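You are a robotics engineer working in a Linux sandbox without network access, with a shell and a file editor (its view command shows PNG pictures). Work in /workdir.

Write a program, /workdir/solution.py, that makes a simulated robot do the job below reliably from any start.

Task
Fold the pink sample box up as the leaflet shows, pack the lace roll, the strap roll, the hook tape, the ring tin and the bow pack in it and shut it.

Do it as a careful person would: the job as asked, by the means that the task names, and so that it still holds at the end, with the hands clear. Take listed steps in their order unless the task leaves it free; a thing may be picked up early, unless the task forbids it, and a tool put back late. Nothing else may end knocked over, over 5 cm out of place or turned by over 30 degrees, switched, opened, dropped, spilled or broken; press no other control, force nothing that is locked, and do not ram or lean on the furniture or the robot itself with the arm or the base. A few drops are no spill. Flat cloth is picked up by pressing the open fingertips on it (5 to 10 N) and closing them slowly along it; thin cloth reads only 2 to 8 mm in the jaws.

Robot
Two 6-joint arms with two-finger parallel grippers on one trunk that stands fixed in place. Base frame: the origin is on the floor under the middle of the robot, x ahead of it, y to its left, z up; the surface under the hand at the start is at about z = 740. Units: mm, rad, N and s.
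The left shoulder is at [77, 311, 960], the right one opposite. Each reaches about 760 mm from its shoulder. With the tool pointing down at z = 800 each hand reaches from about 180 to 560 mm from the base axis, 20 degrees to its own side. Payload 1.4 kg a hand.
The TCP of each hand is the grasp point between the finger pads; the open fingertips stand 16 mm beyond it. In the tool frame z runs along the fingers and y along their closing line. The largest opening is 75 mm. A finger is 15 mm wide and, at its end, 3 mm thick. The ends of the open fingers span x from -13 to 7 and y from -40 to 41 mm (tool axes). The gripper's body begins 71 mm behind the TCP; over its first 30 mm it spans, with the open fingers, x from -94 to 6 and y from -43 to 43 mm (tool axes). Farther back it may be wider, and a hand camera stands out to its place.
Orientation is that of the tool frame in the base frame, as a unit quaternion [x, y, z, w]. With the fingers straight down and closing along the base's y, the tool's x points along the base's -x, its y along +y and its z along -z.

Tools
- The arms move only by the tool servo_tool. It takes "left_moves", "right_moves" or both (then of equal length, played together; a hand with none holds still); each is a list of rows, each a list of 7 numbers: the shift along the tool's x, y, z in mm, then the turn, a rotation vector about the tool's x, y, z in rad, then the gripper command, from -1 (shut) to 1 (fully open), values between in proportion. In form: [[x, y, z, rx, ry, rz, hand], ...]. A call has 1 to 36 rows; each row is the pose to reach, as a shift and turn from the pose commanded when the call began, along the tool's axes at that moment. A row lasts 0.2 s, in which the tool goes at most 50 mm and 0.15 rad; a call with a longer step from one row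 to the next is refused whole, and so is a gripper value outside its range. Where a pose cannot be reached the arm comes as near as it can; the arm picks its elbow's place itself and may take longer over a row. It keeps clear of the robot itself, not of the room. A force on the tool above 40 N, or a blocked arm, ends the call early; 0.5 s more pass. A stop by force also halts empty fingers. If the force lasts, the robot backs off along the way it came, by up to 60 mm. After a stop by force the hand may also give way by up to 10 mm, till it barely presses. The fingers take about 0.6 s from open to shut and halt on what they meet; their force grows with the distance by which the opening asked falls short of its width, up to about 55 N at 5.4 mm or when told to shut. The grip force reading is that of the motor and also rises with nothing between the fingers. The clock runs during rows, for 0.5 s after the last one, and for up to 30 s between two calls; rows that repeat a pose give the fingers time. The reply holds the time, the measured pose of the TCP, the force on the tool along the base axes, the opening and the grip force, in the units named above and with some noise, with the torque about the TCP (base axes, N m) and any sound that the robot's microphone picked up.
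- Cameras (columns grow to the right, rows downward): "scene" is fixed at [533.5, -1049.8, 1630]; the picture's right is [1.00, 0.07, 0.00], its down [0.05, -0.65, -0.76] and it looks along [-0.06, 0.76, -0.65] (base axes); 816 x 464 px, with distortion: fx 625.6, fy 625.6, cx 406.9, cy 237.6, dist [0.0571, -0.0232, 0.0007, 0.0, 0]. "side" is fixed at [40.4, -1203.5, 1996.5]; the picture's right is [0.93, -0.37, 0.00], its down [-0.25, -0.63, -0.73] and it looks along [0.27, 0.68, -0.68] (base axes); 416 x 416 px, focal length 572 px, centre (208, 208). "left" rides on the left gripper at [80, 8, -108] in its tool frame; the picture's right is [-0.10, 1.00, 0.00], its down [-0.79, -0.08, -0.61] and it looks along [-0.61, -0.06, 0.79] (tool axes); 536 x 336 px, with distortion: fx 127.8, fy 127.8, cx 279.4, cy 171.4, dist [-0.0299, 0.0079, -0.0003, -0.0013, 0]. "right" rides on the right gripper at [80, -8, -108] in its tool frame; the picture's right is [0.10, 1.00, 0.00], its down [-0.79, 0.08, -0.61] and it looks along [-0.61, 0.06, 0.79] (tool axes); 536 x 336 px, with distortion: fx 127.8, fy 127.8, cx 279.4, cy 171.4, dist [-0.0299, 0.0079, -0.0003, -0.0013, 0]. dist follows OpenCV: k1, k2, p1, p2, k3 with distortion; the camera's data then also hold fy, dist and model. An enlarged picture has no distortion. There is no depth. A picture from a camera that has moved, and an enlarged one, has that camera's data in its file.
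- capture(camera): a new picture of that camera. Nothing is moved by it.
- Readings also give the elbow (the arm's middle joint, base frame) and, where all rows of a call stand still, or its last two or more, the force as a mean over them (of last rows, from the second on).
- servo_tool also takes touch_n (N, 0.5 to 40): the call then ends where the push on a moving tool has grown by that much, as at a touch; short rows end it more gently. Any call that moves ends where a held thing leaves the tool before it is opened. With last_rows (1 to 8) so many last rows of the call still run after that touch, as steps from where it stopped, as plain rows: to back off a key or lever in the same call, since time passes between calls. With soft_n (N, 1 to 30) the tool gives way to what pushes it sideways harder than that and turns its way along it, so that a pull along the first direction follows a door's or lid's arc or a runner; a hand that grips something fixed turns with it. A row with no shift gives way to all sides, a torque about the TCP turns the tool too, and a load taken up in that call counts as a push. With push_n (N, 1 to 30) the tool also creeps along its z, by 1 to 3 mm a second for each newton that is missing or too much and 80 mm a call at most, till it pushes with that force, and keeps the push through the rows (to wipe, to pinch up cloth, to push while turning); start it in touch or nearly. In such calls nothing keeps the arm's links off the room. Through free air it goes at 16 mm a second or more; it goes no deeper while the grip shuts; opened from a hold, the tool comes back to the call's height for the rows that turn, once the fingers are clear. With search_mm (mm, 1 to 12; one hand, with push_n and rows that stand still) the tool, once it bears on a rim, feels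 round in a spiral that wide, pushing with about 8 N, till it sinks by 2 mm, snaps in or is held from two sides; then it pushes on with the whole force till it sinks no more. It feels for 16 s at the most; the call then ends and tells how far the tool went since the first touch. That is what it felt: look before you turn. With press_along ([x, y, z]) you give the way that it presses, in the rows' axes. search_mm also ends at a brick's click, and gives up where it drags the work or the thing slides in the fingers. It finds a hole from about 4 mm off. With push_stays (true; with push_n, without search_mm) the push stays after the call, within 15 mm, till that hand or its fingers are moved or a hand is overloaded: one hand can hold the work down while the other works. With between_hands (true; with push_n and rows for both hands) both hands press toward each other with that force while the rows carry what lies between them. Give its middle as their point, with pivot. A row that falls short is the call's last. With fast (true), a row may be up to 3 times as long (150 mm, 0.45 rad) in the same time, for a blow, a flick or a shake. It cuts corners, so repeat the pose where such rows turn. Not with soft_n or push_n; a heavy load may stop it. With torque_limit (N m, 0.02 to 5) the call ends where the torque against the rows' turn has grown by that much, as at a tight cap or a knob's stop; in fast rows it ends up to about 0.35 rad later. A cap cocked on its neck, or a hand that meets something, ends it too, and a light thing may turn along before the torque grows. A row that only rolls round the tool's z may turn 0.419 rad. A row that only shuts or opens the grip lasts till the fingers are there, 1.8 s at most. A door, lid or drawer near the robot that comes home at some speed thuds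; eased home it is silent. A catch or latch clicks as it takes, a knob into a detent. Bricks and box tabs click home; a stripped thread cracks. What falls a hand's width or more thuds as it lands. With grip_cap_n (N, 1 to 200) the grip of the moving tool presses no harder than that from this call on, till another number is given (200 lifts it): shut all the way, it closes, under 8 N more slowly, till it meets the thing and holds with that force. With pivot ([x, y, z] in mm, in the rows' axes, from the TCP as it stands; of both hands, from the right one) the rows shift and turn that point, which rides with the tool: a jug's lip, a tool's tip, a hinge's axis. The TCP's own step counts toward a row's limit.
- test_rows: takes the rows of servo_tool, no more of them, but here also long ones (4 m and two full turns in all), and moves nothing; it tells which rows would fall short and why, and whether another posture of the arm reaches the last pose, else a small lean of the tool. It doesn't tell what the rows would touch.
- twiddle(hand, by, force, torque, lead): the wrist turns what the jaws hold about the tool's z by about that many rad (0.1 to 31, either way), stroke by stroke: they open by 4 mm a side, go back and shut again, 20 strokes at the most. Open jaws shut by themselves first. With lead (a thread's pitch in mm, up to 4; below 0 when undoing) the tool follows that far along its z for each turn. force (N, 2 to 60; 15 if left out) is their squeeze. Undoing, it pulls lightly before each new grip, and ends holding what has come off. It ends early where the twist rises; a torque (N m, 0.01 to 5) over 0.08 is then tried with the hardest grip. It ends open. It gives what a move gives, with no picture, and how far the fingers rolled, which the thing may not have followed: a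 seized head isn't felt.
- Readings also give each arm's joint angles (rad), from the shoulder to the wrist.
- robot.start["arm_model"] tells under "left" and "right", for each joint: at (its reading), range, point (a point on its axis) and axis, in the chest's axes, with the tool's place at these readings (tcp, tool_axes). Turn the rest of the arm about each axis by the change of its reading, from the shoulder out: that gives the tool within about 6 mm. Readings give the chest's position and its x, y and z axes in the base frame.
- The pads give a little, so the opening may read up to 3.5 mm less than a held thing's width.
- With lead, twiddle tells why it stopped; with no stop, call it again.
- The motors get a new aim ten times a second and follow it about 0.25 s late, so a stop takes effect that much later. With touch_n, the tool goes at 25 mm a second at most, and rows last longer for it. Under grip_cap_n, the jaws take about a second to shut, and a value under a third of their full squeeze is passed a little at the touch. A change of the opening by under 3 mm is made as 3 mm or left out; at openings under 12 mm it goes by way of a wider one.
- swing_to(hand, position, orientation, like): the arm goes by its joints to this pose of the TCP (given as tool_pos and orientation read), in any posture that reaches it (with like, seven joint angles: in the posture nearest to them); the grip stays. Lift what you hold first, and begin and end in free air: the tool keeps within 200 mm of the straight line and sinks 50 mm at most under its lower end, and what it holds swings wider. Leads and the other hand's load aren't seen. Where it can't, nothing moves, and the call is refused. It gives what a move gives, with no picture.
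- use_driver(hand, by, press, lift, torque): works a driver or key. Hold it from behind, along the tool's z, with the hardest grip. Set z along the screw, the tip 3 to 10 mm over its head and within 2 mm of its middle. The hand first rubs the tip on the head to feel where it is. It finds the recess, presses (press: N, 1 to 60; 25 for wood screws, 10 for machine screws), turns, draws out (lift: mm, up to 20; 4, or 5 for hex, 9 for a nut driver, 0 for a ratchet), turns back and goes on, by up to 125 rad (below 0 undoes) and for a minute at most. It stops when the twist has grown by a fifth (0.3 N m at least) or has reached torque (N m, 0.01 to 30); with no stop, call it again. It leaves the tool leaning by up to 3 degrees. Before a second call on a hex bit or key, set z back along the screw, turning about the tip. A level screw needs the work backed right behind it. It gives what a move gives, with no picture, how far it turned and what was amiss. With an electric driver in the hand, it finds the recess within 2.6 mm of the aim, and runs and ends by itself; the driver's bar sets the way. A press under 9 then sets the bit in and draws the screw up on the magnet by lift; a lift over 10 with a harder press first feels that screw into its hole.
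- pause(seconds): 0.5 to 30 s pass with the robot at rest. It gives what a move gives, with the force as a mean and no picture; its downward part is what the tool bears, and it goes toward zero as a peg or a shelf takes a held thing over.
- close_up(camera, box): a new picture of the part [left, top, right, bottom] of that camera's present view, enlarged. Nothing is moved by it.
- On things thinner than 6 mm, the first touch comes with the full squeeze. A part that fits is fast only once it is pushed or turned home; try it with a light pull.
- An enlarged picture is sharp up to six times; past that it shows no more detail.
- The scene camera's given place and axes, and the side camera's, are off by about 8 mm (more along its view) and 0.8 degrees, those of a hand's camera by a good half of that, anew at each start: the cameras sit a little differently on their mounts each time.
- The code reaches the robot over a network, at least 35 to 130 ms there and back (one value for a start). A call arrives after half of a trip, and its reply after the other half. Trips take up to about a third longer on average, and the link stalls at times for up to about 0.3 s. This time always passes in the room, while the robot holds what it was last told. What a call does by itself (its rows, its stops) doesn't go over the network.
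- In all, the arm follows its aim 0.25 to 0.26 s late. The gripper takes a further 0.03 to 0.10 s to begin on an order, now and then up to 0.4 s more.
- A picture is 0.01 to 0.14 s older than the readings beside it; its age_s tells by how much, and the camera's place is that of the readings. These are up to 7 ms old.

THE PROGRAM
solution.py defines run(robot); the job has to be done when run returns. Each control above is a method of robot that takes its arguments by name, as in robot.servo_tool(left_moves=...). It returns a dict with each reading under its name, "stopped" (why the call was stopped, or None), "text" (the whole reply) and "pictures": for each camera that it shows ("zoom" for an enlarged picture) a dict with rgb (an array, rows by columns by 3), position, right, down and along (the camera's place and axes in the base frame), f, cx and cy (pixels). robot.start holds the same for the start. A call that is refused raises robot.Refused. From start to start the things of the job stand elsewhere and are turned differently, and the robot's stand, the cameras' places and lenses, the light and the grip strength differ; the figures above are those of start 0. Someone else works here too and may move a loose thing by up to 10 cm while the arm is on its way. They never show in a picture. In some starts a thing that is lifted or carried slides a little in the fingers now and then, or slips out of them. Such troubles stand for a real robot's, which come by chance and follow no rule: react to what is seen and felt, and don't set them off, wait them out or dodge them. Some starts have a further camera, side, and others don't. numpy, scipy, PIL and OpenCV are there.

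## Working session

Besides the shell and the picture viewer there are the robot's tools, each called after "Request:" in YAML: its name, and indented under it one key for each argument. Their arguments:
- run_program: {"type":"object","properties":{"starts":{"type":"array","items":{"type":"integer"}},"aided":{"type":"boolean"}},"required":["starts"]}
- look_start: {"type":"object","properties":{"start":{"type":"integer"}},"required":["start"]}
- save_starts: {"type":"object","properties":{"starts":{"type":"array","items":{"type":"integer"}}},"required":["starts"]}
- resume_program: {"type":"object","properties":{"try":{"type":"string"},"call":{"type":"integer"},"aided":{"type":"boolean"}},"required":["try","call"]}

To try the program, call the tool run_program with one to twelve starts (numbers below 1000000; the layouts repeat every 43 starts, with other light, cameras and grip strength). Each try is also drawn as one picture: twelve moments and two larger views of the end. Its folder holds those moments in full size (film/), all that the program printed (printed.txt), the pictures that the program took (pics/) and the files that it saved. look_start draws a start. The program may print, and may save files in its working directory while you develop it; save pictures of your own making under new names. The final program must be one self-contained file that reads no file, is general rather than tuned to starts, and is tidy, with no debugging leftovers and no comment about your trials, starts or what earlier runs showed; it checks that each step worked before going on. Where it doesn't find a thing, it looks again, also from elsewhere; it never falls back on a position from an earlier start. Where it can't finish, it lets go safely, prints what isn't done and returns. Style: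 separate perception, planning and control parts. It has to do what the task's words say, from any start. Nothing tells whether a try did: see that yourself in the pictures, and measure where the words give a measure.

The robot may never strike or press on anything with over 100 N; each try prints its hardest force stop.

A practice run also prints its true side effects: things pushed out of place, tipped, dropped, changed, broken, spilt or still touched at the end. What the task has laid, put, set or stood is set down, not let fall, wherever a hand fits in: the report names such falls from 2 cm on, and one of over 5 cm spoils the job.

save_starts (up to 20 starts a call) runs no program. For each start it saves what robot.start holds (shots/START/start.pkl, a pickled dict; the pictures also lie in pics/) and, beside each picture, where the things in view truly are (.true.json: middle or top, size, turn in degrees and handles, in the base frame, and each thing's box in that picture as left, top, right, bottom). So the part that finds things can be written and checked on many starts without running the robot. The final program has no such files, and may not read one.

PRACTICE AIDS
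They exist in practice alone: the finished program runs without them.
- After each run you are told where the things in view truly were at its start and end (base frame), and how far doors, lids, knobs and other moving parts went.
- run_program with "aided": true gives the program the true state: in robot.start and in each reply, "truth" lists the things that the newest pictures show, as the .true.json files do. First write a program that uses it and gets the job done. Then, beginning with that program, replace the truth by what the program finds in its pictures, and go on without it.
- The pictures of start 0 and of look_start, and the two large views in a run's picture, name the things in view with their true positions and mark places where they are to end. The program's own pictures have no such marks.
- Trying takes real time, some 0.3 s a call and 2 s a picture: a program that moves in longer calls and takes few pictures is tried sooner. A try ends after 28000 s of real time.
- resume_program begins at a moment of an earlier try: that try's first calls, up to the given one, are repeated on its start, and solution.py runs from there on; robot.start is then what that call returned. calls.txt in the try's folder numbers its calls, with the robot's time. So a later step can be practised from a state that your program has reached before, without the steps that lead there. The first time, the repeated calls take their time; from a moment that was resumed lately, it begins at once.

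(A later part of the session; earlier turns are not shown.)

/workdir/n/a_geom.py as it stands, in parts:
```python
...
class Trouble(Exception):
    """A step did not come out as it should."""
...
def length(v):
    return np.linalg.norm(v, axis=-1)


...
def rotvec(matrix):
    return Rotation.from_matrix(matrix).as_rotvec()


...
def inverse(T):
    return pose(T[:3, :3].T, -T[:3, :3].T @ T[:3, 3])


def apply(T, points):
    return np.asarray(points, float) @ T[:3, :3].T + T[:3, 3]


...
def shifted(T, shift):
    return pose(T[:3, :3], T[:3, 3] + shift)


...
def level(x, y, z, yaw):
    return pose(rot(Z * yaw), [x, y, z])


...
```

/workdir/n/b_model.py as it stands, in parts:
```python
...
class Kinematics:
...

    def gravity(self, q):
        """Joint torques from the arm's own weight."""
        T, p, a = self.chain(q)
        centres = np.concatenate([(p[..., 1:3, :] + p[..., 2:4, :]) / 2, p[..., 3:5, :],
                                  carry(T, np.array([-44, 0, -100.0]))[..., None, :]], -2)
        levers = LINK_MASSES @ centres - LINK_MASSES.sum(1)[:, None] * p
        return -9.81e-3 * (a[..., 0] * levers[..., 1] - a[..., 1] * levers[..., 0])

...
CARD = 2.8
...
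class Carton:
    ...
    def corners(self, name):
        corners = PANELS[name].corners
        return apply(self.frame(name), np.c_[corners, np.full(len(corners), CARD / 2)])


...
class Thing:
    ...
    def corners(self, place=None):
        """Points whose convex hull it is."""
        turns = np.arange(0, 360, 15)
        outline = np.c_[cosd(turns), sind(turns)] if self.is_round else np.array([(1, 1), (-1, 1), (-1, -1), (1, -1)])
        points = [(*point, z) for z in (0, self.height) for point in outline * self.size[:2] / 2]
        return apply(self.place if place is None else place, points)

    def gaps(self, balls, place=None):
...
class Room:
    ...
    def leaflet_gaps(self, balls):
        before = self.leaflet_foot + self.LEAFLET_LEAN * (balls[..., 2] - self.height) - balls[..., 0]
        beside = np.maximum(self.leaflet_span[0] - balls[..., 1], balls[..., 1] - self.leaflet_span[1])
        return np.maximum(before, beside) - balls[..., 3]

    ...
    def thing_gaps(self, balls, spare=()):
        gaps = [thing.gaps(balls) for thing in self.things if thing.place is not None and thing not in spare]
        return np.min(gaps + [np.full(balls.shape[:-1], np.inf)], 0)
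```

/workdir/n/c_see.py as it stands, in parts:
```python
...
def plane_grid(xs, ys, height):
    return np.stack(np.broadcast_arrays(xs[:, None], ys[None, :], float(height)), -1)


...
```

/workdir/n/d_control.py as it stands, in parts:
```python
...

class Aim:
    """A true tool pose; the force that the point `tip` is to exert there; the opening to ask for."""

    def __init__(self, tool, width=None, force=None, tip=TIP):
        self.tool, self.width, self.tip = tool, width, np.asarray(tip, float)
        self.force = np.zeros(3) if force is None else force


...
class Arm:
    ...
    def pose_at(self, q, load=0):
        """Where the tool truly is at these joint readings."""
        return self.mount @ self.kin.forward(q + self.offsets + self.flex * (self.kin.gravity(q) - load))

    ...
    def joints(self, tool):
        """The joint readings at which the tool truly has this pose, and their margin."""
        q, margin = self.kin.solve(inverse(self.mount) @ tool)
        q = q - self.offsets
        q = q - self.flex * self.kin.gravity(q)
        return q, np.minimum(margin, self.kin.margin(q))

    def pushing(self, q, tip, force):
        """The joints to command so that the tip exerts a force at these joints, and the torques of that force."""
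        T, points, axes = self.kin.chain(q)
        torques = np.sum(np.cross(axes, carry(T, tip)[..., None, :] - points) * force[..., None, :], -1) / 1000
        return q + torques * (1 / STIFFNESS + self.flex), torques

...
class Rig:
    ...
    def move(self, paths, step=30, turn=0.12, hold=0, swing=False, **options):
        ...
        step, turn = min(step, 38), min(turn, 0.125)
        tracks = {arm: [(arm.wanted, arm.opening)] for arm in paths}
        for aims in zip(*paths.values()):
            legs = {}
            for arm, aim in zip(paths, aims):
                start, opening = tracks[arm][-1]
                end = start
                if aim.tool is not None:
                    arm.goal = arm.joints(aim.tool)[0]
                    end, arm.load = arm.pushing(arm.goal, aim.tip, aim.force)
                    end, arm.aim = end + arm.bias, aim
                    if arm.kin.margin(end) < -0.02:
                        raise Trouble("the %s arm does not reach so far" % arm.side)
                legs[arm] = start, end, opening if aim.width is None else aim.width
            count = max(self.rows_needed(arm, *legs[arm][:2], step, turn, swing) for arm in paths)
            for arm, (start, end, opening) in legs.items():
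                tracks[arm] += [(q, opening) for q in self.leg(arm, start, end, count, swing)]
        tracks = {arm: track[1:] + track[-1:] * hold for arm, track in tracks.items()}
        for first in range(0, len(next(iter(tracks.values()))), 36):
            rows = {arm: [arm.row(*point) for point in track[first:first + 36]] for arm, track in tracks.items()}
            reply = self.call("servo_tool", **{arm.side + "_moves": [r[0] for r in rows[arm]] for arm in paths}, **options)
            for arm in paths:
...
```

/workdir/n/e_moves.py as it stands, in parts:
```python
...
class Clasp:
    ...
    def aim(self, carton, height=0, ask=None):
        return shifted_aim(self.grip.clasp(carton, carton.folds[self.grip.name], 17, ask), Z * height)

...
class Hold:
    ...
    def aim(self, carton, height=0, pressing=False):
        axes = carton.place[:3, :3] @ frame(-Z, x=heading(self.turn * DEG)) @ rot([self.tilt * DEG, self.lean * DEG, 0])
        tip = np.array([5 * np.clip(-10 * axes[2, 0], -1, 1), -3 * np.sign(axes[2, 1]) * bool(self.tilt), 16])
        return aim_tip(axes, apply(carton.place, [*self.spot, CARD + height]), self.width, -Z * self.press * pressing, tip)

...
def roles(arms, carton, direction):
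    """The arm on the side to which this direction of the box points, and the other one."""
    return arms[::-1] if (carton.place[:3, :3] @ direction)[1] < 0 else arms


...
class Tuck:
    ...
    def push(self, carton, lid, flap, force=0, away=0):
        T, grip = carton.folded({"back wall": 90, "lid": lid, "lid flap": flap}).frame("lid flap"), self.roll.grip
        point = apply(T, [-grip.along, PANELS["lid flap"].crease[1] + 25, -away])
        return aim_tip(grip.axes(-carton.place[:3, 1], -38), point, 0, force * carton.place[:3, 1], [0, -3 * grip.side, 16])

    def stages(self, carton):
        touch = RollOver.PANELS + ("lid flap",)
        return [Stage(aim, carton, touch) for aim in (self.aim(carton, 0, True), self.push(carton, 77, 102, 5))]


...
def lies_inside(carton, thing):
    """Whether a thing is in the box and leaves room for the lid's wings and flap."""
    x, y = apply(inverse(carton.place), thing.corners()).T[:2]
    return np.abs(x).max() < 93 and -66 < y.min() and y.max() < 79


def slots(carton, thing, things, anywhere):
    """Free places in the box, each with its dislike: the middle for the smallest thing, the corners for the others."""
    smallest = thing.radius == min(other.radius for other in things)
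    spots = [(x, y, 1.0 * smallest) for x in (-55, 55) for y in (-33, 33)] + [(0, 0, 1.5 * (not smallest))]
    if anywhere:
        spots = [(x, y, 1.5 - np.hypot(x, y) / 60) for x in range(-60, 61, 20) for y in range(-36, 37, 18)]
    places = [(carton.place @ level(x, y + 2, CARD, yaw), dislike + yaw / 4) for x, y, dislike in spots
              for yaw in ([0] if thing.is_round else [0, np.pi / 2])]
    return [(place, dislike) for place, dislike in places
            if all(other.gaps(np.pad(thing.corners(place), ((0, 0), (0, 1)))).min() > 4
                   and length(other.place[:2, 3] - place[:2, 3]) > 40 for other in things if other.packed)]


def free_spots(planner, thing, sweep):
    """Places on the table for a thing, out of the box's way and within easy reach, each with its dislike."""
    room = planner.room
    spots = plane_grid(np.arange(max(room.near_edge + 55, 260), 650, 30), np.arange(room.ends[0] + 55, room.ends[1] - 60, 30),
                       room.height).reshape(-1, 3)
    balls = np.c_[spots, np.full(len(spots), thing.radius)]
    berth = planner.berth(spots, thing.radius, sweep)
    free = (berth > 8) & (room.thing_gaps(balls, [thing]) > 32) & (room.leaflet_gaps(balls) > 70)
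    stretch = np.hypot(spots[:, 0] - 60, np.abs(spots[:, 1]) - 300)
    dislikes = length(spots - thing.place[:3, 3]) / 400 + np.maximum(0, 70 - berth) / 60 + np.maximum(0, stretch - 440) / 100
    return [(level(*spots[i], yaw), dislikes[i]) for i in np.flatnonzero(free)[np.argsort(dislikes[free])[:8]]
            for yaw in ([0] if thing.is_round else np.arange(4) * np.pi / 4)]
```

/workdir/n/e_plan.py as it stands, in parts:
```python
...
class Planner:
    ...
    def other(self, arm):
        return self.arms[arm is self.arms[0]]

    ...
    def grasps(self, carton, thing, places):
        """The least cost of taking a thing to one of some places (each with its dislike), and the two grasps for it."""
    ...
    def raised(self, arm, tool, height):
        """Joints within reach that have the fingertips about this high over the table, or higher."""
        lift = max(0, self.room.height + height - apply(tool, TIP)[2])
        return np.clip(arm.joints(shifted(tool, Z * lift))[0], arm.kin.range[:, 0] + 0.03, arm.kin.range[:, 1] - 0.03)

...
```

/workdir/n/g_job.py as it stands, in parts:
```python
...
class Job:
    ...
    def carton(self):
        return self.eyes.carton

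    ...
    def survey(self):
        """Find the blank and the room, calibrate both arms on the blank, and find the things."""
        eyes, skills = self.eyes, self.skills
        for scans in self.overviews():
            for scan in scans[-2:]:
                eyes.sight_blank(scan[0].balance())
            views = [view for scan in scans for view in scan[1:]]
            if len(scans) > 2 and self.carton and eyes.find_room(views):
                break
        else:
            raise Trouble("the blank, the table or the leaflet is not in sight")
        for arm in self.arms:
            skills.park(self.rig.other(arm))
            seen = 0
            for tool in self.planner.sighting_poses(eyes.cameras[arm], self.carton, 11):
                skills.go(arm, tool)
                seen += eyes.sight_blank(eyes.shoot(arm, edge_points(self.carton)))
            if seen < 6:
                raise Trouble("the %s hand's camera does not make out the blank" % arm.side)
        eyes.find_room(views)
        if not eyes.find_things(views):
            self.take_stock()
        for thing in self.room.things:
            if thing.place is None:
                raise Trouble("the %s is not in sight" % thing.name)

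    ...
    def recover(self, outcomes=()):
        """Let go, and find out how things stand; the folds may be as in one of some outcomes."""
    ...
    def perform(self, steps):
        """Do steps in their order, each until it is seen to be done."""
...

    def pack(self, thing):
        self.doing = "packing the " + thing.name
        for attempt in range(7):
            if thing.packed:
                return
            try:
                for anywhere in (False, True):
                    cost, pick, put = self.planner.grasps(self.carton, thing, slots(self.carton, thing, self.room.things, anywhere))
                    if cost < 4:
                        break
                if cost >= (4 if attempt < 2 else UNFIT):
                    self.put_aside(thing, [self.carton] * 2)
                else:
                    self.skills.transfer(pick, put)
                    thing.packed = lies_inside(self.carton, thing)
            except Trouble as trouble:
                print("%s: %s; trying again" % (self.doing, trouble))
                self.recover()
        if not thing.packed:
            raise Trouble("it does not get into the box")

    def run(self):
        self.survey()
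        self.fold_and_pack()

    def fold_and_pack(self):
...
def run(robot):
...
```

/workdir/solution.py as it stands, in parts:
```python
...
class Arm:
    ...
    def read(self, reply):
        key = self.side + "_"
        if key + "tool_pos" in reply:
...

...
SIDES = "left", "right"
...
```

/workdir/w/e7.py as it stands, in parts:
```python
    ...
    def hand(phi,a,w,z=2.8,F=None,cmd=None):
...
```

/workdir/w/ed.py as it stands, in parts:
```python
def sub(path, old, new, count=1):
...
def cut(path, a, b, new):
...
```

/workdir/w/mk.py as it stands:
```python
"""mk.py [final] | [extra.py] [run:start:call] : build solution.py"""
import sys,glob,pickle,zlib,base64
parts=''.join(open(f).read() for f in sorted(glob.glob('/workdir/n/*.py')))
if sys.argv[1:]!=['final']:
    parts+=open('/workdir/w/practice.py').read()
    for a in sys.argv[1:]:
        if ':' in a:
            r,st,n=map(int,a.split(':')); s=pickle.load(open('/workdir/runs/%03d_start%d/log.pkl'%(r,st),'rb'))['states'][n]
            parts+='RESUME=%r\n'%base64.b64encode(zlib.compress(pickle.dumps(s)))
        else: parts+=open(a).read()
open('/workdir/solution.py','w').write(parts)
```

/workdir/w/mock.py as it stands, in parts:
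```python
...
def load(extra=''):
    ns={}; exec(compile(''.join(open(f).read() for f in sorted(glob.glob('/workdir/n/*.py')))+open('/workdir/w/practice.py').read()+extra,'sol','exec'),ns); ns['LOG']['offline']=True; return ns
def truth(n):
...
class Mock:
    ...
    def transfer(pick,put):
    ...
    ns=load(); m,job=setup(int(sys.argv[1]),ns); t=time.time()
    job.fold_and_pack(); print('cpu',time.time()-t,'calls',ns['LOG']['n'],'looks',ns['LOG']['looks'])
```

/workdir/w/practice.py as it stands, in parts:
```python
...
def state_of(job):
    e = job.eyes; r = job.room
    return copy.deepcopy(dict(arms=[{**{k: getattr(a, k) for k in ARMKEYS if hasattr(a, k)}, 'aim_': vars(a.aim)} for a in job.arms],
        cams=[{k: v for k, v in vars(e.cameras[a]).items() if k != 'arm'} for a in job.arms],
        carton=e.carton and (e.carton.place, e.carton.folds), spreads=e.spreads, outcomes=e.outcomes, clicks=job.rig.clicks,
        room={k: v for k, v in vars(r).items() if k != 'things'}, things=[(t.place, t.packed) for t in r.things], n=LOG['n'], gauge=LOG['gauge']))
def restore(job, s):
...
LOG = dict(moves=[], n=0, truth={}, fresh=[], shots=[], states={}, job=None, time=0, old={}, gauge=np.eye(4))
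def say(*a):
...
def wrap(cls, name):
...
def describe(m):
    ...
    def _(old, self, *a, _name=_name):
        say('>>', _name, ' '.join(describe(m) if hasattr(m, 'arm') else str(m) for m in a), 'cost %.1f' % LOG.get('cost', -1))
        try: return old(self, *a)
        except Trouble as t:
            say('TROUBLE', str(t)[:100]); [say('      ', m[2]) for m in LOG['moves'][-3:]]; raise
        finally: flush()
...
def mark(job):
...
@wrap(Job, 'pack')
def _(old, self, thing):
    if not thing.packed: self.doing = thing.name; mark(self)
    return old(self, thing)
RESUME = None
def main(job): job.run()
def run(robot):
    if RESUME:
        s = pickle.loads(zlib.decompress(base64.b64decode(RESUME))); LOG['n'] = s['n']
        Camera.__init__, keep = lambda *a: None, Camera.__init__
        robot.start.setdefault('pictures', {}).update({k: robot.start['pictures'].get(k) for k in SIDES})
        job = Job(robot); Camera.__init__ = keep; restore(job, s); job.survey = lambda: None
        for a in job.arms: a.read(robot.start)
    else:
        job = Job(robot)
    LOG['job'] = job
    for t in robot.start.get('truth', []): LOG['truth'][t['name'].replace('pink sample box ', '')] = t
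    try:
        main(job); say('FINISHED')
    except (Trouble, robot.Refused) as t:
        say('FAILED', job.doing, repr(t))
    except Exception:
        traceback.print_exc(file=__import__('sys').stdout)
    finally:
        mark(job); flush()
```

```bash
cd /workdir; export OMP_NUM_THREADS=1; (timeout 550 python3 w/mock.py 8 > w/mocks/8.txt 2>&1 &) ; timeout 550 python3 w/mock.py 6 > w/mocks/6.txt 2>&1; grep -v "^.*  stroke" w/mocks/6.txt | head -30 | cut -c1-170; tail -n 5 w/mocks/8.txt | cut -c1-170
```

```text
0/0s == state: bending up the right side
0/0s >> raise_panel Straddle(r name=right side side=1 lean=0 along=-56) 55 128 cost 0.5
30/58s == state: creasing the right side
30/58s >> crease Overfold(r name=right side side=1 lean=-8 along=-56) 88 cost 0.7
87/179s == state: bending up the left side
87/179s >> raise_panel Straddle(r name=left side side=-1 lean=-12 along=56) 55 128 cost 1.8
119/237s == state: creasing the left side
119/237s >> crease Overfold(r name=left side side=-1 lean=0 along=56) 88 cost 0.9
130/262s TROUBLE the right arm does not reach so far
130/262s        129 r tip [-36.  86. -70.] aim [-51.  56.   3.] F [-0.  1. -1.] ask 75 w 75.0/0
130/262s        130 r tip [-36.  86. -70.] aim [-51.  56.   3.] F [-0.  1. -1.] ask 75 w 75.0/0
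130/262s        130 r tip [-34.  90. -76.] aim [-51.  56.  35.] F [-0.  1. -1.] ask 75 w 75.0/0
creasing the left side: the right arm does not reach so far; trying again
139/283s == state: folding in the right front ear
139/283s >> fold_ear Roll(l name=right front ear side=-1 lean=0 first=0) Hold(r lean=0 spot=(-40, 160) turn=0 tilt=0) cost 0.0
162/330s == state: folding in the left front ear
162/330s >> fold_ear Roll(l name=left front ear side=1 lean=-16 first=10) Hold(r lean=0 spot=(-40, 240) turn=90 tilt=0) cost 0.8
170/347s TROUBLE the left arm does not reach so far
170/347s        169 r tip [-32. 246. -15.] aim [-40. 240.   3.] F [-0.  1. -1.] ask 60 w 60.0/0
170/347s        170 l tip [ -63. -109.  111.] aim [ -63. -110.  113.] F [ 0. -0.  0.] ask 40 w 40.0/0
170/347s        170 l tip [ -63. -109.  111.] aim [ -93. -118.  109.] F [ 0. -0.  0.] ask 40 w 40.0/0
folding in the left front ear: the left arm does not reach so far; trying again
179/367s == state: folding in the right back ear
179/367s >> fold_ear Roll(l name=right back ear side=-1 lean=-24 first=0) Hold(r lean=24 spot=(-40, 240) turn=300 tilt=0) cost 1.0
202/418s == state: folding in the left back ear
202/418s best_place from cost 10.0: (array([370.,  40.]), 180) [] 29s
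202/418s >> draw Clasp(r name=left side side=-1 lean=-20 along=0) cost 0.0
214/442s >> fold_ear Roll(r name=left back ear side=1 lean=0 first=0) Hold(l lean=0 spot=(40, -150) turn=60 tilt=0) cost 0.0
239/494s == state: bending up the wall top
239/494s >> raise_panel Straddle(l name=wall top side=1 lean=0 along=-12.5) 20 100 cost 0.0
195/399s == state: folding in the left front ear
195/399s >> fold_ear Roll(r name=left front ear side=-1 lean=-8 first=10) Hold(l lean=0 spot=(-40, 160) turn=210 tilt=0) cost 0.6
218/444s == state: folding in the left back ear
218/444s >> fold_ear Roll(l name=left back ear side=-1 lean=0 first=10) Hold(r lean=24 spot=(-40, -150) turn=90 tilt=0) cost 0.7
241/493s == state: folding in the right front ear
```

```bash
cd /workdir; cat w/ed.py; tail -n 30 w/mocks/8.txt | cut -c1-170; cat n/a_geom.py | sed -n 1,121p | grep -n "^def \|^class "
```

```text
def sub(path, old, new, count=1):
    path='/workdir/'+path; s=open(path).read(); assert old in s, (path, old); open(path,'w').write(s.replace(old,new,count))
def cut(path, a, b, new):
    path='/workdir/'+path; s=open(path).read(); i=s.index(a); j=s.index(b,i) if b else len(s); open(path,'w').write(s[:i]+new+s[j:])
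466/933s >> raise_panel Straddle(l name=left lid wing side=-1 lean=0 along=-12.5) 55 128 cost 0.1
477/955s   stroke dip 3 sq 11 peak 128 skidded 20.5/0 
485/968s   stroke dip 2 sq 11 peak 128 skidded 20.5/0 
492/983s   stroke dip 2 sq 11 peak 128 reached 20.5/0 20.5/0 20.5/0 
495/989s == state: creasing the left lid wing
495/989s >> crease Overfold(l name=left lid wing side=-1 lean=0 along=0) 89 cost 0.1
549/1107s == state: bending up the lid flap
549/1107s >> raise_panel Straddle(l name=lid flap side=1 lean=0 along=0) 56 101.87878787878788 cost 0.2
562/1127s   stroke dip 3 sq 11 peak 102 skidded 34.3/0 
567/1136s   stroke dip 2 sq 11 peak 102 skidded 34.3/0 
574/1152s   stroke dip 2 sq 11 peak 102 reached 34.3/0 34.3/0 34.3/0 
577/1156s == state: lifting the lid
577/1156s >> crease_lid WingLift(l name=left lid wing side=-1 lean=0 along=20.0 follow=0.2) Hold(r lean=12 spot=(0, 10) turn=90 tilt=0) cost 0.8
597/1196s == state: standing the back wall up
597/1196s >> stand_lid LidPush(l name=back wall side=1 lean=0 along=0) Hold(r lean=0 spot=(20, -20) turn=150 tilt=-25) cost 2.1
616/1239s == state: lace roll
616/1239s >> transfer Grasp(l lean=-43 turn=180) Grasp(l lean=-43 turn=180) cost 3.0
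637/1281s == state: strap roll
637/1281s >> transfer Grasp(l lean=0 turn=20) Grasp(l lean=0 turn=160) cost 0.0
657/1322s == state: hook tape
657/1322s >> transfer Grasp(r lean=0 turn=80) Grasp(r lean=0 turn=220) cost 0.2
677/1359s == state: ring tin
677/1359s >> transfer Grasp(r lean=-24 turn=100) Grasp(r lean=-24 turn=160) cost 2.0
695/1390s == state: bow pack
695/1390s >> transfer Grasp(r lean=-35 turn=180) Grasp(r lean=-35 turn=180) cost 1.9
713/1420s == state: shutting the lid
713/1420s best_place from cost 4.3: (array([410.,   0.]), 40) [] 5s
713/1420s >> draw Clasp(r name=left side side=1 lean=0 along=0) cost 0.0
724/1439s >> shut_lid LidPush(l name=back wall side=1 lean=24 along=25) Tuck(r name=front wall side=-1 lean=-8 along=30) cost 2.3
cpu 79.11386203765869 calls 754 looks 89
24:class Trouble(Exception):
28:class Slip(Trouble):
32:def length(v):
36:def unit(v):
41:def cross(a, b):
45:def rot(vector):
49:def rotvec(matrix):
53:def pose(rotation, position):
59:def twist(x):
64:def inverse(T):
68:def apply(T, points):
72:def carry(T, points):
77:def about(axis, point, angle):
82:def shifted(T, shift):
86:def between(A, B, t):
91:def frame(z, x=None, y=None):
100:def level(x, y, z, yaw):
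104:def heading(angle):
108:def yaw_of(T):
112:def wrapped(angle):
116:def sind(degrees):
120:def cosd(degrees):
```

```bash
cd /workdir; cat > /tmp/e1.py <<'EOF'
import sys; sys.path.insert(0,'/workdir/w')
from ed import *
sub('n/b_model.py','''    def gravity(self, q):''','''    def within(self, q, margin=0.015):
        return np.clip(q, self.range[:, 0] + margin, self.range[:, 1] - margin)

    def gravity(self, q):''')
sub('n/d_control.py','''    def pushing(self, q, tip, force):''','''    def nearest(self, aim):
        """The joints for an aim. At the end of a joint's travel the tool turns a little, to keep its tip in place."""
        tool, point = aim.tool, apply(aim.tool, aim.tip)
        q, margin = self.joints(tool)
        if margin < 0.015:
            for _ in range(6):
                q = self.kin.within(self.joints(tool)[0])
                reached = self.pose_at(q)
                tool = shifted(reached, point - apply(reached, aim.tip))
            if length(point - apply(reached, aim.tip)) > 20 or length(rotvec(reached[:3, :3].T @ aim.tool[:3, :3])) > 0.3:
                raise Trouble("the %s arm does not reach so far" % self.side)
        return q

    def pushing(self, q, tip, force):''')
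sub('n/d_control.py','''                    arm.goal = arm.joints(aim.tool)[0]
                    end, arm.load = arm.pushing(arm.goal, aim.tip, aim.force)
                    end, arm.aim = end + arm.bias, aim
                    if arm.kin.margin(end) < -0.02:
                        raise Trouble("the %s arm does not reach so far" % arm.side)
''','''                    arm.goal = arm.nearest(aim)
                    end, arm.load = arm.pushing(arm.goal, aim.tip, aim.force)
                    end, arm.aim = arm.kin.within(end + arm.bias, 0.008), aim
''')
sub('n/e_plan.py','''        return np.clip(arm.joints(shifted(tool, Z * lift))[0], arm.kin.range[:, 0] + 0.03, arm.kin.range[:, 1] - 0.03)''',
'''        return arm.kin.within(arm.joints(shifted(tool, Z * lift))[0], 0.03)''')
cut('n/e_moves.py','def free_spots(',None,'''def stretch(arm, spots):
    """How far, in units of dislike, some spots lie beyond the easy reach of an upright hand."""
    return np.maximum(0, length(spots[..., :2] - arm.kin.origin[:2]) - 430) / 100


def free_spots(planner, thing, sweep, taker=None):
    """Places on the table for a thing, each with its dislike: out of the box's way, and near the arm that is to take it."""
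    room = planner.room
    spots = plane_grid(np.arange(max(room.near_edge + 50, 240), 650, 30), np.arange(room.ends[0] + 55, room.ends[1] - 60, 30),
                       room.height).reshape(-1, 3)
    balls = np.c_[spots, np.full(len(spots), thing.radius)]
    berth = planner.berth(spots, thing.radius, sweep)
    free = (berth > 0) & (room.thing_gaps(balls, [thing]) > 32) & (room.leaflet_gaps(balls) > 70)
    stretches = [stretch(arm, spots) for arm in planner.arms]
    dislikes = length(spots - thing.place[:3, 3]) / 400 + np.maximum(0, 70 - berth) / 60 + np.min(stretches, 0)
    if taker is not None:
        dislikes = stretch(taker, spots) * 2 + stretch(planner.other(taker), spots) + np.maximum(0, 30 - berth) / 60
    return [(level(*spots[i], yaw), dislikes[i]) for i in np.flatnonzero(free)[np.argsort(dislikes[free])[:8]]
            for yaw in ([0] if thing.is_round else np.arange(4) * np.pi / 4)]
''')
cut('n/g_job.py','    def pack(self, thing):','    def run(self):','''    def pack(self, thing, bearable):
        """Put a thing into the box, if that costs no more than this; if need be, first where the other hand gets at it."""
        self.doing, planner = "packing the " + thing.name, self.planner
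        for _ in range(5):
            if thing.packed:
                return
            cost, pick, put = planner.grasps(self.carton, thing, slots(self.carton, thing, self.room.things))
            if cost > bearable:
                spots = free_spots(planner, thing, [self.carton] * 2, roles(self.arms, self.carton, -Y)[0])
                cost, pick, put = planner.grasps(self.carton, thing, spots)
                if cost > bearable + 1.5 or length(put.place[:3, 3] - thing.place[:3, 3]) < 70:
                    return
            try:
                self.skills.transfer(pick, put)
                thing.packed = lies_inside(self.carton, thing)
            except Trouble as trouble:
                print("%s: %s; trying again" % (self.doing, trouble))
                self.recover()

    def pack_all(self):
        for bearable in (2.6, 3.2, 4.5, 8):
            for thing in self.room.things:
                self.pack(thing, bearable)
        if self.room.loose_things:
            self.doing = "packing the " + " and the ".join(thing.name for thing in self.room.loose_things)
            raise Trouble("the hands cannot get it into the box")

''')
sub('n/g_job.py','''        for thing in self.room.things:
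            self.pack(thing)
        self.perform([shut])''','''        self.pack_all()
        self.perform([shut])''')
cut('n/e_moves.py','def slots(','def stretch(','''def slots(carton, thing, things):
    """Free places in the box, each with its dislike: the middle for the smallest thing, the corners for the others."""
    def free(spots):
        places = [(carton.place @ level(x, y + 2, CARD, yaw), dislike + yaw / 4) for x, y, dislike in spots
                  for yaw in ([0] if thing.is_round else [0, np.pi / 2])]
        return [(place, dislike) for place, dislike in places
                if all(other.gaps(np.pad(thing.corners(place), ((0, 0), (0, 1)))).min() > 4
                       and length(other.place[:2, 3] - place[:2, 3]) > 40 for other in things if other.packed)]

    smallest = thing.radius == min(other.radius for other in things)
    return free([(x, y, 1.0 * smallest) for x in (-55, 55) for y in (-33, 33)] + [(0, 0, 1.5 * (not smallest))]) or \\
        free([(x, y, 1 - np.hypot(x, y) / 70) for x in range(-60, 61, 10) for y in range(-36, 37, 9)])[::-1]


''')
sub('w/practice.py','''def _(old, self, thing):
    if not thing.packed: self.doing = thing.name; mark(self)
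    return old(self, thing)''','''def _(old, self, thing, *a):
    if not thing.packed: self.doing = thing.name + str(a); mark(self)
    return old(self, thing, *a)''')
sub('w/practice.py',"""        say('>>', _name, ' '.join(describe(m) if hasattr(m, 'arm') else str(m) for m in a), 'cost %.1f' % LOG.get('cost', -1))""",
"""        say('>>', _name, ' '.join(describe(m) if hasattr(m, 'arm') else str(m) for m in a), 'cost %.1f' % LOG.get('cost', -1),
            *((a[0].place[:2, 3].round(), '->', a[1].place[:2, 3].round(), apply(inverse(self.carton.place), a[1].place[:3, 3])[:2].round()) if _name == 'transfer' else ()))""")
sub('w/mock.py',"""    job.fold_and_pack(); print""","""    try: job.fold_and_pack()
    finally: pickle.dump(ns['LOG']['states'],open('/workdir/w/mocks/%s.pkl'%sys.argv[1],'wb'))
    print""")
EOF
python3 /tmp/e1.py; export OMP_NUM_THREADS=1; cat > w/mocks.sh <<'EOF'
#!/bin/bash
cd /workdir; export OMP_NUM_THREADS=1
echo "$@" | tr ' ' '\n' | xargs -P 2 -I{} sh -c 'timeout 900 python3 w/mock.py {} > w/mocks/{}.txt 2>&1'
EOF
chmod +x w/mocks.sh; w/mocks.sh 0 6 3 2; for i in 0 6 3 2; do echo "-- $i"; grep -E "transfer|TROUBLE|cpu|Trouble|draw|drag|best_place|shut_lid" w/mocks/$i.txt | cut -c1-150; done
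```

```text
-- 0
83/169s best_place from cost 24.3: (array([390.,  80.]), -140) [] 3s
83/169s >> draw Clasp(l name=right side side=-1 lean=0 along=0) cost 0.0
227/449s best_place from cost 10.0: (array([390.,  40.]), 170) [] 24s
227/449s >> draw Clasp(l name=left side side=1 lean=-20 along=0) cost 0.0
435/865s best_place from cost 32.5: (array([490.,   0.]), 160) [] 4s
435/865s >> draw Clasp(r name=right side side=1 lean=0 along=0) cost 0.0
586/1172s >> transfer Grasp(l lean=0 turn=0) Grasp(l lean=0 turn=40) cost 0.0 [466. 343.] -> [426. -14.] [55. 35.]
606/1205s >> transfer Grasp(l lean=-24 turn=0) Grasp(l lean=-24 turn=260) cost 0.7 [613. 293.] -> [449.  48.] [ 55. -31.]
624/1235s >> transfer Grasp(r lean=-43 turn=120) Grasp(r lean=-43 turn=180) cost 3.0 [ 696. -281.] -> [364. 152.] [ 170. -100.]
643/1273s >> transfer Grasp(r lean=12 turn=120) Grasp(r lean=12 turn=160) cost 0.6 [364. 152.] -> [530. -52.] [-55.  35.]
661/1307s >> transfer Grasp(r lean=-24 turn=240) Grasp(r lean=-24 turn=0) cost 0.6 [ 546. -323.] -> [489.  -2.] [0. 2.]
680/1344s >> transfer Grasp(r lean=-24 turn=180) Grasp(r lean=-24 turn=180) cost 2.5 [ 530. -407.] -> [364. 182.] [ 181. -128.]
690/1368s TROUBLE the right arm does not reach so far
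694/1372s >> transfer Grasp(l lean=-24 turn=180) Grasp(l lean=-24 turn=0) cost 0.8 [320. 111.] -> [552.  10.] [-55. -31.]
714/1408s best_place from cost 4.3: (array([470.,   0.]), 140) [] 3s
714/1408s >> draw Clasp(l name=right side side=1 lean=0 along=0) cost 0.0
725/1426s >> shut_lid LidPush(r name=back wall side=-1 lean=16 along=-25) Tuck(l name=front wall side=1 lean=-16 along=-30) cost 2.9
735/1450s TROUBLE the left arm does not reach so far
cpu 50.97227382659912 calls 747 looks 92
-- 6
130/262s TROUBLE the right arm does not reach so far
172/349s TROUBLE the left arm does not reach so far
203/419s best_place from cost 10.0: (array([370.,  40.]), 180) [] 28s
203/419s >> draw Clasp(r name=left side side=-1 lean=-20 along=0) cost 0.0
392/795s best_place from cost 13.0: (array([490.,   0.]), 160) [] 6s
392/795s >> draw Clasp(l name=front wall side=1 lean=-10 along=0) cost 0.0
545/1111s >> transfer Grasp(l lean=0 turn=80) Grasp(l lean=0 turn=40) cost 0.0 [534. 398.] -> [426. -14.] [55. 35.]
565/1146s >> transfer Grasp(l lean=0 turn=20) Grasp(l lean=0 turn=300) cost 0.2 [340. 325.] -> [449.  48.] [ 55. -31.]
583/1176s >> transfer Grasp(r lean=-24 turn=60) Grasp(r lean=-24 turn=0) cost 0.6 [ 609. -400.] -> [530. -52.] [-55.  35.]
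603/1216s >> transfer Grasp(r lean=-24 turn=0) Grasp(r lean=-24 turn=0) cost 0.6 [ 384. -371.] -> [489.  -2.] [0. 2.]
623/1254s >> transfer Grasp(r lean=-12 turn=0) Grasp(r lean=-12 turn=180) cost 0.7 [ 516. -464.] -> [310.  45.] [185.  19.]
641/1292s >> transfer Grasp(l lean=-24 turn=180) Grasp(l lean=-24 turn=0) cost 0.8 [310.  45.] -> [552.  10.] [-55. -31.]
661/1328s best_place from cost 4.3: (array([410.,   0.]), 140) [] 6s
661/1328s >> draw Clasp(r name=right side side=1 lean=0 along=0) cost 0.0
673/1351s >> shut_lid LidPush(r name=back wall side=-1 lean=24 along=-25) Tuck(l name=front wall side=1 lean=-8 along=-30) cost 2.3
cpu 55.390658378601074 calls 707 looks 87
-- 3
83/171s best_place from cost 49.9: (array([350.,  80.]), -160) ['lace roll', 'strap roll'] 3s
83/171s >> transfer Grasp(l lean=0 turn=0) Grasp(l lean=0 turn=100) cost 0.4 [405. 261.] -> [475. 415.] [ -58. -397.]
101/199s >> transfer Grasp(l lean=0 turn=0) Grasp(l lean=0 turn=240) cost 0.5 [299. 207.] -> [265. 385.] [ 154. -389.]
120/229s >> draw Clasp(l name=right side side=-1 lean=10 along=-30) cost 0.0
264/513s best_place from cost 10.0: (array([370.,  40.]), 170) ['hook tape'] 36s
264/513s >> transfer Grasp(r lean=12 turn=220) Grasp(r lean=12 turn=100) cost 1.1 [ 243. -223.] -> [ 265. -425.] [253. 445.]
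283/545s >> draw Clasp(l name=left side side=1 lean=-10 along=0) cost 0.0
483/951s best_place from cost 14.3: (array([470.,  40.]), 170) [] 4s
483/951s >> draw Clasp(l name=front wall side=1 lean=0 along=0) cost 0.0
636/1269s >> transfer Grasp(l lean=0 turn=100) Grasp(l lean=0 turn=20) cost 0.0 [475. 415.] -> [410.  15.] [55. 35.]
656/1303s >> transfer Grasp(l lean=0 turn=240) Grasp(l lean=0 turn=300) cost 0.2 [265. 385.] -> [421.  80.] [ 55. -31.]
674/1334s >> transfer Grasp(r lean=12 turn=100) Grasp(r lean=12 turn=160) cost 0.6 [ 265. -425.] -> [518.  -4.] [-55.  35.]
694/1378s >> transfer Grasp(r lean=-24 turn=20) Grasp(r lean=-24 turn=0) cost 0.6 [ 316. -343.] -> [470.  38.] [0. 2.]
714/1421s >> transfer Grasp(r lean=0 turn=180) Grasp(r lean=0 turn=0) cost 0.2 [ 476. -453.] -> [265.  85.] [210.  -9.]
733/1463s >> transfer Grasp(l lean=0 turn=0) Grasp(l lean=0 turn=0) cost 0.9 [265.  85.] -> [530.  61.] [-55. -31.]
753/1499s best_place from cost 10.0: (array([350.,   0.]), 170) [] 8s
753/1499s >> draw Clasp(r name=right side side=1 lean=0 along=0) cost 0.0
766/1524s >> draw Clasp(r name=right side side=1 lean=10 along=0) cost 0.0
777/1539s >> draw Clasp(l name=front wall side=1 lean=0 along=0) cost 0.0
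790/1563s >> shut_lid LidPush(r name=back wall side=-1 lean=16 along=-25) Tuck(l name=front wall side=1 lean=-8 along=-30) cost 2.3
cpu 67.88012480735779 calls 823 looks 95
-- 2
200/402s TROUBLE the right arm does not reach so far
208/421s best_place from cost 10.0: (array([390.,   0.]), -10) ['lace roll'] 18s
208/421s >> transfer Grasp(l lean=0 turn=40) Grasp(l lean=0 turn=100) cost 0.4 [476. 331.] -> [451. 476.] [377. 310.]
227/453s >> draw Clasp(l name=right side side=1 lean=-30 along=0) cost 0.0
434/882s best_place from cost 19.7: (array([410.,   0.]), 30) [] 5s
434/882s >> draw Clasp(r name=front wall side=-1 lean=0 along=0) cost 0.0
566/1144s best_place from cost 2.7: (array([450., -40.]), 20) [] 48s
566/1144s >> draw Clasp(r name=left side side=-1 lean=0 along=0) cost 0.0
592/1197s >> transfer Grasp(l lean=0 turn=100) Grasp(l lean=0 turn=160) cost 0.0 [451. 476.] -> [386. -26.] [-55.  35.]
613/1241s >> transfer Grasp(l lean=0 turn=60) Grasp(l lean=0 turn=20) cost 0.0 [269. 362.] -> [490.  12.] [55. 35.]
633/1280s >> transfer Grasp(r lean=0 turn=0) Grasp(r lean=0 turn=280) cost 0.1 [ 451. -411.] -> [409. -88.] [-55. -31.]
654/1321s >> transfer Grasp(r lean=0 turn=0) Grasp(r lean=0 turn=180) cost 0.1 [ 478. -262.] -> [449. -38.] [0. 2.]
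672/1349s >> transfer Grasp(r lean=-12 turn=180) Grasp(r lean=-12 turn=180) cost 0.4 [ 353. -288.] -> [512. -50.] [ 55. -31.]
691/1380s best_place from cost 3.5: (array([370.,   0.]), 30) [] 6s
691/1380s >> draw Clasp(r name=left side side=-1 lean=0 along=0) cost 0.0
702/1399s >> shut_lid LidPush(l name=back wall side=1 lean=24 along=25) Tuck(r name=front wall side=-1 lean=-8 along=30) cost 2.3
cpu 91.71018433570862 calls 732 looks 92
```

```bash
cd /workdir; cat >> w/practice.py <<'EOF'
@wrap(Arm, 'nearest')
def _(old, self, aim):
    try: return old(self, aim)
    except Trouble:
        q = self.joints(aim.tool)[0]; say('REACH', (q - self.kin.within(q)).round(2).tolist(), q.round(2).tolist(), self.wanted.round(2).tolist(), aim.tool[:3, 3], [f.name for f in traceback.extract_stack()[-8:-1] if f.name not in ('_', '<lambda>')]); raise
EOF
w/mocks.sh 0 6; grep -h -B3 REACH w/mocks/0.txt w/mocks/6.txt | cut -c1-250; python3 - <<'EOF'
import pickle
s=pickle.load(open('/workdir/shots/0/start.pkl','rb')); print(s['arm_model']['left']['range'], s['arm_model']['right']['range'])
EOF
```

```text
661/1307s >> transfer Grasp(r lean=-24 turn=240) Grasp(r lean=-24 turn=0) cost 0.6 [ 546. -323.] -> [489.  -2.] [0. 2.]
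680/1344s == state: bow pack(2.6,)
680/1344s >> transfer Grasp(r lean=-24 turn=180) Grasp(r lean=-24 turn=180) cost 2.5 [ 530. -407.] -> [364. 182.] [ 181. -128.]
690/1368s REACH [0.0, 0.0, -0.27, 0.0, 0.0, 0.0] [1.02, 1.23, 0.23, 1.24, 1.67, 0.22] [1.02, 1.08, 0.52, 1.4, 1.67, 0.22] [360.7 178.8 887.8] ['transfer', 'set_down', 'move']
--
690/1368s        690 r tip [198. -49. 130.] aim [196. -50. 132.] F [-0.  1. -0.] ask 0 w 40.0/0
690/1368s        690 r tip [198. -49. 130.] aim [196. -50. 132.] F [-0.  1. -0.] ask 0 w 40.0/0
packing the bow pack: the right arm does not reach so far; trying again
694/1372s REACH [0.0, 0.0, -0.14, 0.0, 0.0, 0.0] [1.02, 1.13, 0.36, 1.5, 1.67, 0.22] [1.02, 1.08, 0.52, 1.4, 1.67, 0.22] [320.3 112.9 899.8] ['rise', 'shift', 'move']
--
714/1408s best_place from cost 4.3: (array([470.,   0.]), 140) [] 2s
714/1408s >> draw Clasp(l name=right side side=1 lean=0 along=0) cost 0.0
725/1426s >> shut_lid LidPush(r name=back wall side=-1 lean=16 along=-25) Tuck(l name=front wall side=1 lean=-16 along=-30) cost 2.9
735/1450s REACH [0.0, 0.0, -0.27, 0.03, 0.0, 0.0] [0.22, 1.37, 0.23, 1.55, 0.85, -0.39] [0.35, 1.13, 0.99, 1.0, 1.16, -0.29] [509.4 100.4 845.5] ['shut_lid', 'move']
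--
116/233s   stroke dip 2 sq 11 peak 128 reached 24.9/0 24.9/0 24.9/0 
119/237s == state: creasing the left side
119/237s >> crease Overfold(r name=left side side=-1 lean=0 along=56) 88 cost 0.9
130/262s REACH [0.0, 0.0, -0.27, 0.0, 0.0, 0.0] [0.63, 1.42, 0.23, 1.47, 1.57, -0.38] [0.68, 1.38, 0.76, 1.04, 1.71, -0.32] [470.2 -22.3 790.8] ['crease', 'overfold', 'lift_off', 'move']
--
141/286s >> fold_ear Roll(l name=right front ear side=-1 lean=0 first=0) Hold(r lean=0 spot=(-40, 160) turn=0 tilt=0) cost 0.0
164/332s == state: folding in the left front ear
164/332s >> fold_ear Roll(l name=left front ear side=1 lean=-16 first=10) Hold(r lean=0 spot=(-40, 240) turn=90 tilt=0) cost 0.8
172/349s REACH [0.0, 0.0, -0.27, 0.05, 0.0, 0.0] [0.32, 1.27, 0.23, 1.57, 1.27, -1.64] [0.32, 1.11, 0.51, 1.51, 1.27, -1.64] [566.9 127.2 864. ] ['fold_ear', 'approach', 'move']
--
172/349s        172 l tip [ -63. -109.  111.] aim [ -63. -110.  113.] F [ 0. -0.  0.] ask 40 w 40.0/0
172/349s        172 l tip [ -63. -109.  111.] aim [ -63. -110.  113.] F [ 0. -0.  0.] ask 40 w 40.0/0
folding in the left front ear: the left arm does not reach so far; trying again
173/351s REACH [0.0, 0.0, -0.12, 0.07, 0.0, 0.0] [0.32, 1.15, 0.38, 1.6, 1.27, -1.64] [0.32, 1.11, 0.51, 1.51, 1.27, -1.64] [538.5 136.6 880.4] ['rise', 'shift', 'move']
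[[-2.58309, 3.01942], [-1.53589, 2.05949], [0.0, 0.0], [0.03491, 3.05433], [-1.53589, 1.53589], [0.03491, 3.10669], [-2.05949, 2.05949]] [[-2.58309, 3.01942], [-1.53589, 2.05949], [0.0, 0.0], [0.03491, 3.05433], [-1.53589, 1.53589], [0.03491, 3.10669], [-2.05949, 2.05949]]
```

```bash
cd /workdir; cat > /tmp/e1.py <<'EOF'
import sys; sys.path.insert(0,'/workdir/w')
from ed import *
cut('n/d_control.py','    def nearest(self, aim):','    def pushing(','''    def nearest(self, aim):
        """The joints for an aim. At the end of the arm's reach the tool is turned about its tip, as little as will do."""
        q, margin = self.joints(aim.tool)
        if margin > 0.015:
            return q
        tools = np.tile(aim.tool, (len(SMALL_TURNS), 1, 1))
        tools[:, :3, :3] = SMALL_TURNS @ aim.tool[:3, :3]
        tools[:, :3, 3] = apply(aim.tool, aim.tip) - tools[:, :3, :3] @ aim.tip
        q, margin = self.joints(tools)
        if margin.max() <= 0.015:
            raise Trouble("the %s arm does not reach so far" % self.side)
        return q[np.argmax(margin > 0.015)]

''')
sub('n/d_control.py','''class Aim:''','''SMALL_TURNS = Rotation.from_rotvec(sorted(itertools.product(np.linspace(-0.3, 0.3, 17), repeat=3), key=np.linalg.norm)[:2500]).as_matrix()


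class Aim:''')
sub('n/e_moves.py','''for aim in (self.aim(carton, 0, True), self.push(carton, 77, 102, 5))]''','''for aim in (self.aim(carton, 0, True), self.push(carton, 69, 62), self.push(carton, 77, 102, 5))]''')
EOF
python3 /tmp/e1.py; sed -n 1,22p n/a_geom.py; w/mocks.sh 0 6; for i in 0 6; do echo "-- $i"; grep -E "REACH|TROUBLE|cpu|Trouble|draw|drag|best_place|shut_lid" w/mocks/$i.txt | cut -c1-150; done
```

```text
"""Folds a die-cut sample box, packs five things in it and shuts its lid.

Parts: geometry, models, perception, control, planning, and the job that uses them.
Lengths are in mm and forces in N; folds and hand tilts are in degrees, other angles in rad.
"""
import contextlib
import copy
import functools
import itertools

import cv2
import numpy as np
from scipy.optimize import least_squares
from scipy.spatial.transform import Rotation

# ---------------------------------------------------------------------------
# Geometry (poses are 4 x 4 matrices)
# ---------------------------------------------------------------------------

DEG = np.pi / 180
X, Y, Z = np.eye(3)

-- 0
83/169s best_place from cost 24.3: (array([390.,  80.]), -140) [] 3s
83/169s >> draw Clasp(l name=right side side=-1 lean=0 along=0) cost 0.0
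227/449s best_place from cost 10.0: (array([390.,  40.]), 170) [] 20s
227/449s >> draw Clasp(l name=left side side=1 lean=-20 along=0) cost 0.0
435/865s best_place from cost 32.5: (array([490.,   0.]), 160) [] 4s
435/865s >> draw Clasp(r name=right side side=1 lean=0 along=0) cost 0.0
718/1417s best_place from cost 4.3: (array([470.,   0.]), 150) [] 3s
718/1417s >> draw Clasp(l name=right side side=1 lean=0 along=0) cost 0.0
729/1435s >> shut_lid LidPush(r name=back wall side=-1 lean=8 along=-25) Tuck(l name=front wall side=1 lean=-16 along=-30) cost 3.0
cpu 42.68740200996399 calls 760 looks 91
-- 6
241/488s best_place from cost 10.0: (array([370.,  40.]), 180) [] 23s
241/488s >> draw Clasp(r name=left side side=-1 lean=-20 along=0) cost 0.0
430/863s best_place from cost 13.0: (array([490.,   0.]), 160) [] 5s
430/863s >> draw Clasp(l name=front wall side=1 lean=-10 along=0) cost 0.0
699/1396s best_place from cost 4.3: (array([410.,   0.]), 140) [] 6s
699/1396s >> draw Clasp(r name=right side side=1 lean=0 along=0) cost 0.0
711/1420s >> shut_lid LidPush(r name=back wall side=-1 lean=24 along=-25) Tuck(l name=front wall side=1 lean=-8 along=-30) cost 2.3
cpu 46.71123552322388 calls 745 looks 89
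```

```bash
cd /workdir; cat > /tmp/e1.py <<'EOF'
import sys; sys.path.insert(0,'/workdir/w')
from ed import *
sub('w/mk.py',"parts+='RESUME=%r\\n'%","parts+='RESUME.append(%r)\\n'%")
sub('w/practice.py',"RESUME = None","RESUME = []")
sub('w/practice.py',"s = pickle.loads(zlib.decompress(base64.b64decode(RESUME))); LOG['n'] = s['n']",
"s = min((pickle.loads(zlib.decompress(base64.b64decode(r))) for r in RESUME), key=lambda s: sum(length(a['reading'][:3, 3] - robot.start[k + '_tool_pos']) for a, k in zip(s['arms'], SIDES)) + 5 * abs(s.get('time', 0) - robot.start['time_s']) * ('time' in s)); LOG['n'] = s['n']")
sub('w/practice.py',"n=LOG['n'], gauge=","n=LOG['n'], time=LOG['time'], gauge=")
EOF
python3 /tmp/e1.py; python3 w/mk.py 61:8:414 61:0:399; python3 -c "
import ast;ast.parse(open('solution.py').read())"; (nohup nice w/mocks.sh 1 4 5 7 9 10 11 12 13 14 15 16 17 18 19 > /dev/null 2>&1 &)
```

```text
(no output)
```

Request:
resume_program:
  try: "061_start8"
  call: 414
  aided: true

```text
start 8: the program ran to its end; ended at 1616 s after 570 calls; force stops 1, the hardest at 40 N; side effects: trim box on the floor; picture: runs/069_start8/film.png
truly, at the start (base frame, mm): pink sample box middle [437.0, 170.0, 741.0], turned 17.0 degrees; lace roll middle [688.0, 434.0, 752.0], turned 0.0 degrees; pink sample box inside top [436.0, 172.0, 743.0], turned 17.0 degrees; strap roll middle [524.0, 506.0, 749.0], turned -83.0 degrees; hook tape middle [338.0, -212.0, 754.0], turned -118.0 degrees; ring tin middle [365.0, -137.0, 750.0], turned -81.0 degrees; bow pack middle [412.0, -317.0, 751.0], turned -5.0 degrees; pink sample box left back ear middle [288.0, 232.0, 741.0], turned to 0.0 degrees (shut 90.0, open 0.0); pink sample box left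 side middle [318.0, 133.0, 741.0], turned to 0.0 degrees (shut 90.0, open 0.0); pink sample box back wall middle [406.0, 270.0, 741.0], turned to -0.0 degrees (shut 90.0, open 0.0); pink sample box left front ear middle [350.0, 31.0, 741.0], turned to -0.0 degrees (shut 90.0, open 0.0); pink sample box left lid wing middle [266.0, 333.0, 741.0], turned to 0.0 degrees (shut 90.0, open 0.0); pink sample box lid middle [376.0, 364.0, 741.0], turned to -0.0 degrees (shut 90.0, open 0.0); pink sample box front wall middle [468.0, 71.0, 741.0], turned to -0.0 degrees (shut 90.0, open 0.0); pink sample box right back ear middle [524.0, 306.0, 741.0], turned to 0.0 degrees (shut 90.0, open 0.0); pink sample box wall top middle [476.0, 46.0, 741.0], turned to -0.0 degrees (shut 90.0, open 0.0)
truly, at the end (base frame, mm): pink sample box middle [624.0, 290.0, 2.0], turned 102.0 degrees; lace roll middle [688.0, 434.0, 752.0], turned 0.0 degrees; strap roll middle [524.0, 506.0, 749.0], turned -83.0 degrees; hook tape middle [323.0, -333.0, 754.0], turned -138.0 degrees; ring tin middle [502.0, -303.0, 750.0], turned -121.0 degrees; bow pack middle [412.0, -317.0, 751.0], turned -5.0 degrees; box leaflet middle [769.0, 112.0, 873.0], turned -88.0 degrees
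truly, parts that move: pink sample box left back ear turns from 90 (shut) to 0 (open) degrees: 0 at the start, 0 to 86.8 on the way, 86.8 at the end; pink sample box left side turns from 90 (shut) to 0 (open) degrees: 0 at the start, 0 to 85.3 on the way, 85.3 at the end; pink sample box back wall turns from 90 (shut) to 0 (open) degrees: -0 at the start, -0 to 0.1 on the way, -0 at the end; pink sample box left front ear turns from 90 (shut) to 0 (open) degrees: -0 at the start, -0 to 80.4 on the way, 80.3 at the end; pink sample box left lid wing turns from 90 (shut) to 0 (open) degrees: 0 at the start, 0 to 0.1 on the way, 0.1 at the end; pink sample box lid turns from 90 (shut) to 0 (open) degrees: -0 at the start, -0 to -0 on the way, 0 at the end; pink sample box front wall turns from 90 (shut) to 0 (open) degrees: -0 at the start, -0 to 0.2 on the way, 0 at the end; pink sample box right back ear turns from 90 (shut) to 0 (open) degrees: 0 at the start, 0 to 86.5 on the way, 86.5 at the end
creasing the right side: a move fell short: stopped in row 2 (left hand): the force on the tool passed its limit at 40 N (the readings are from after the stop); the commanded pose is now the measured one; trying again
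creasing the left side: the box cannot be moved; trying again
creasing the left side: the box cannot be moved; trying again
folding in the right front ear: the box cannot be moved; trying again
locking the front wall: the box cannot be moved; trying again
locking the front wall: the box cannot be moved; trying again
locking the front wall: the box cannot be moved; trying again
locking the front wall: the box cannot be moved; trying again
locking the front wall: the box cannot be moved; trying again
locking the front wall: the box cannot be moved; trying again
bending up the left lid wing: the box cannot be moved; trying again
creasing the left lid wing: the box cannot be moved; trying again
creasing the left lid wing: the box cannot be moved; trying again
creasing the left lid wing: the box cannot be moved; trying again
creasing the left lid wing: the box cannot be moved; trying again
creasing the left lid wing: the box cannot be moved; trying again
creasing the left lid wing: the box cannot be moved; trying again
984/1615s FAILED creasing the left lid wing Trouble('it does not stay as it should')
```

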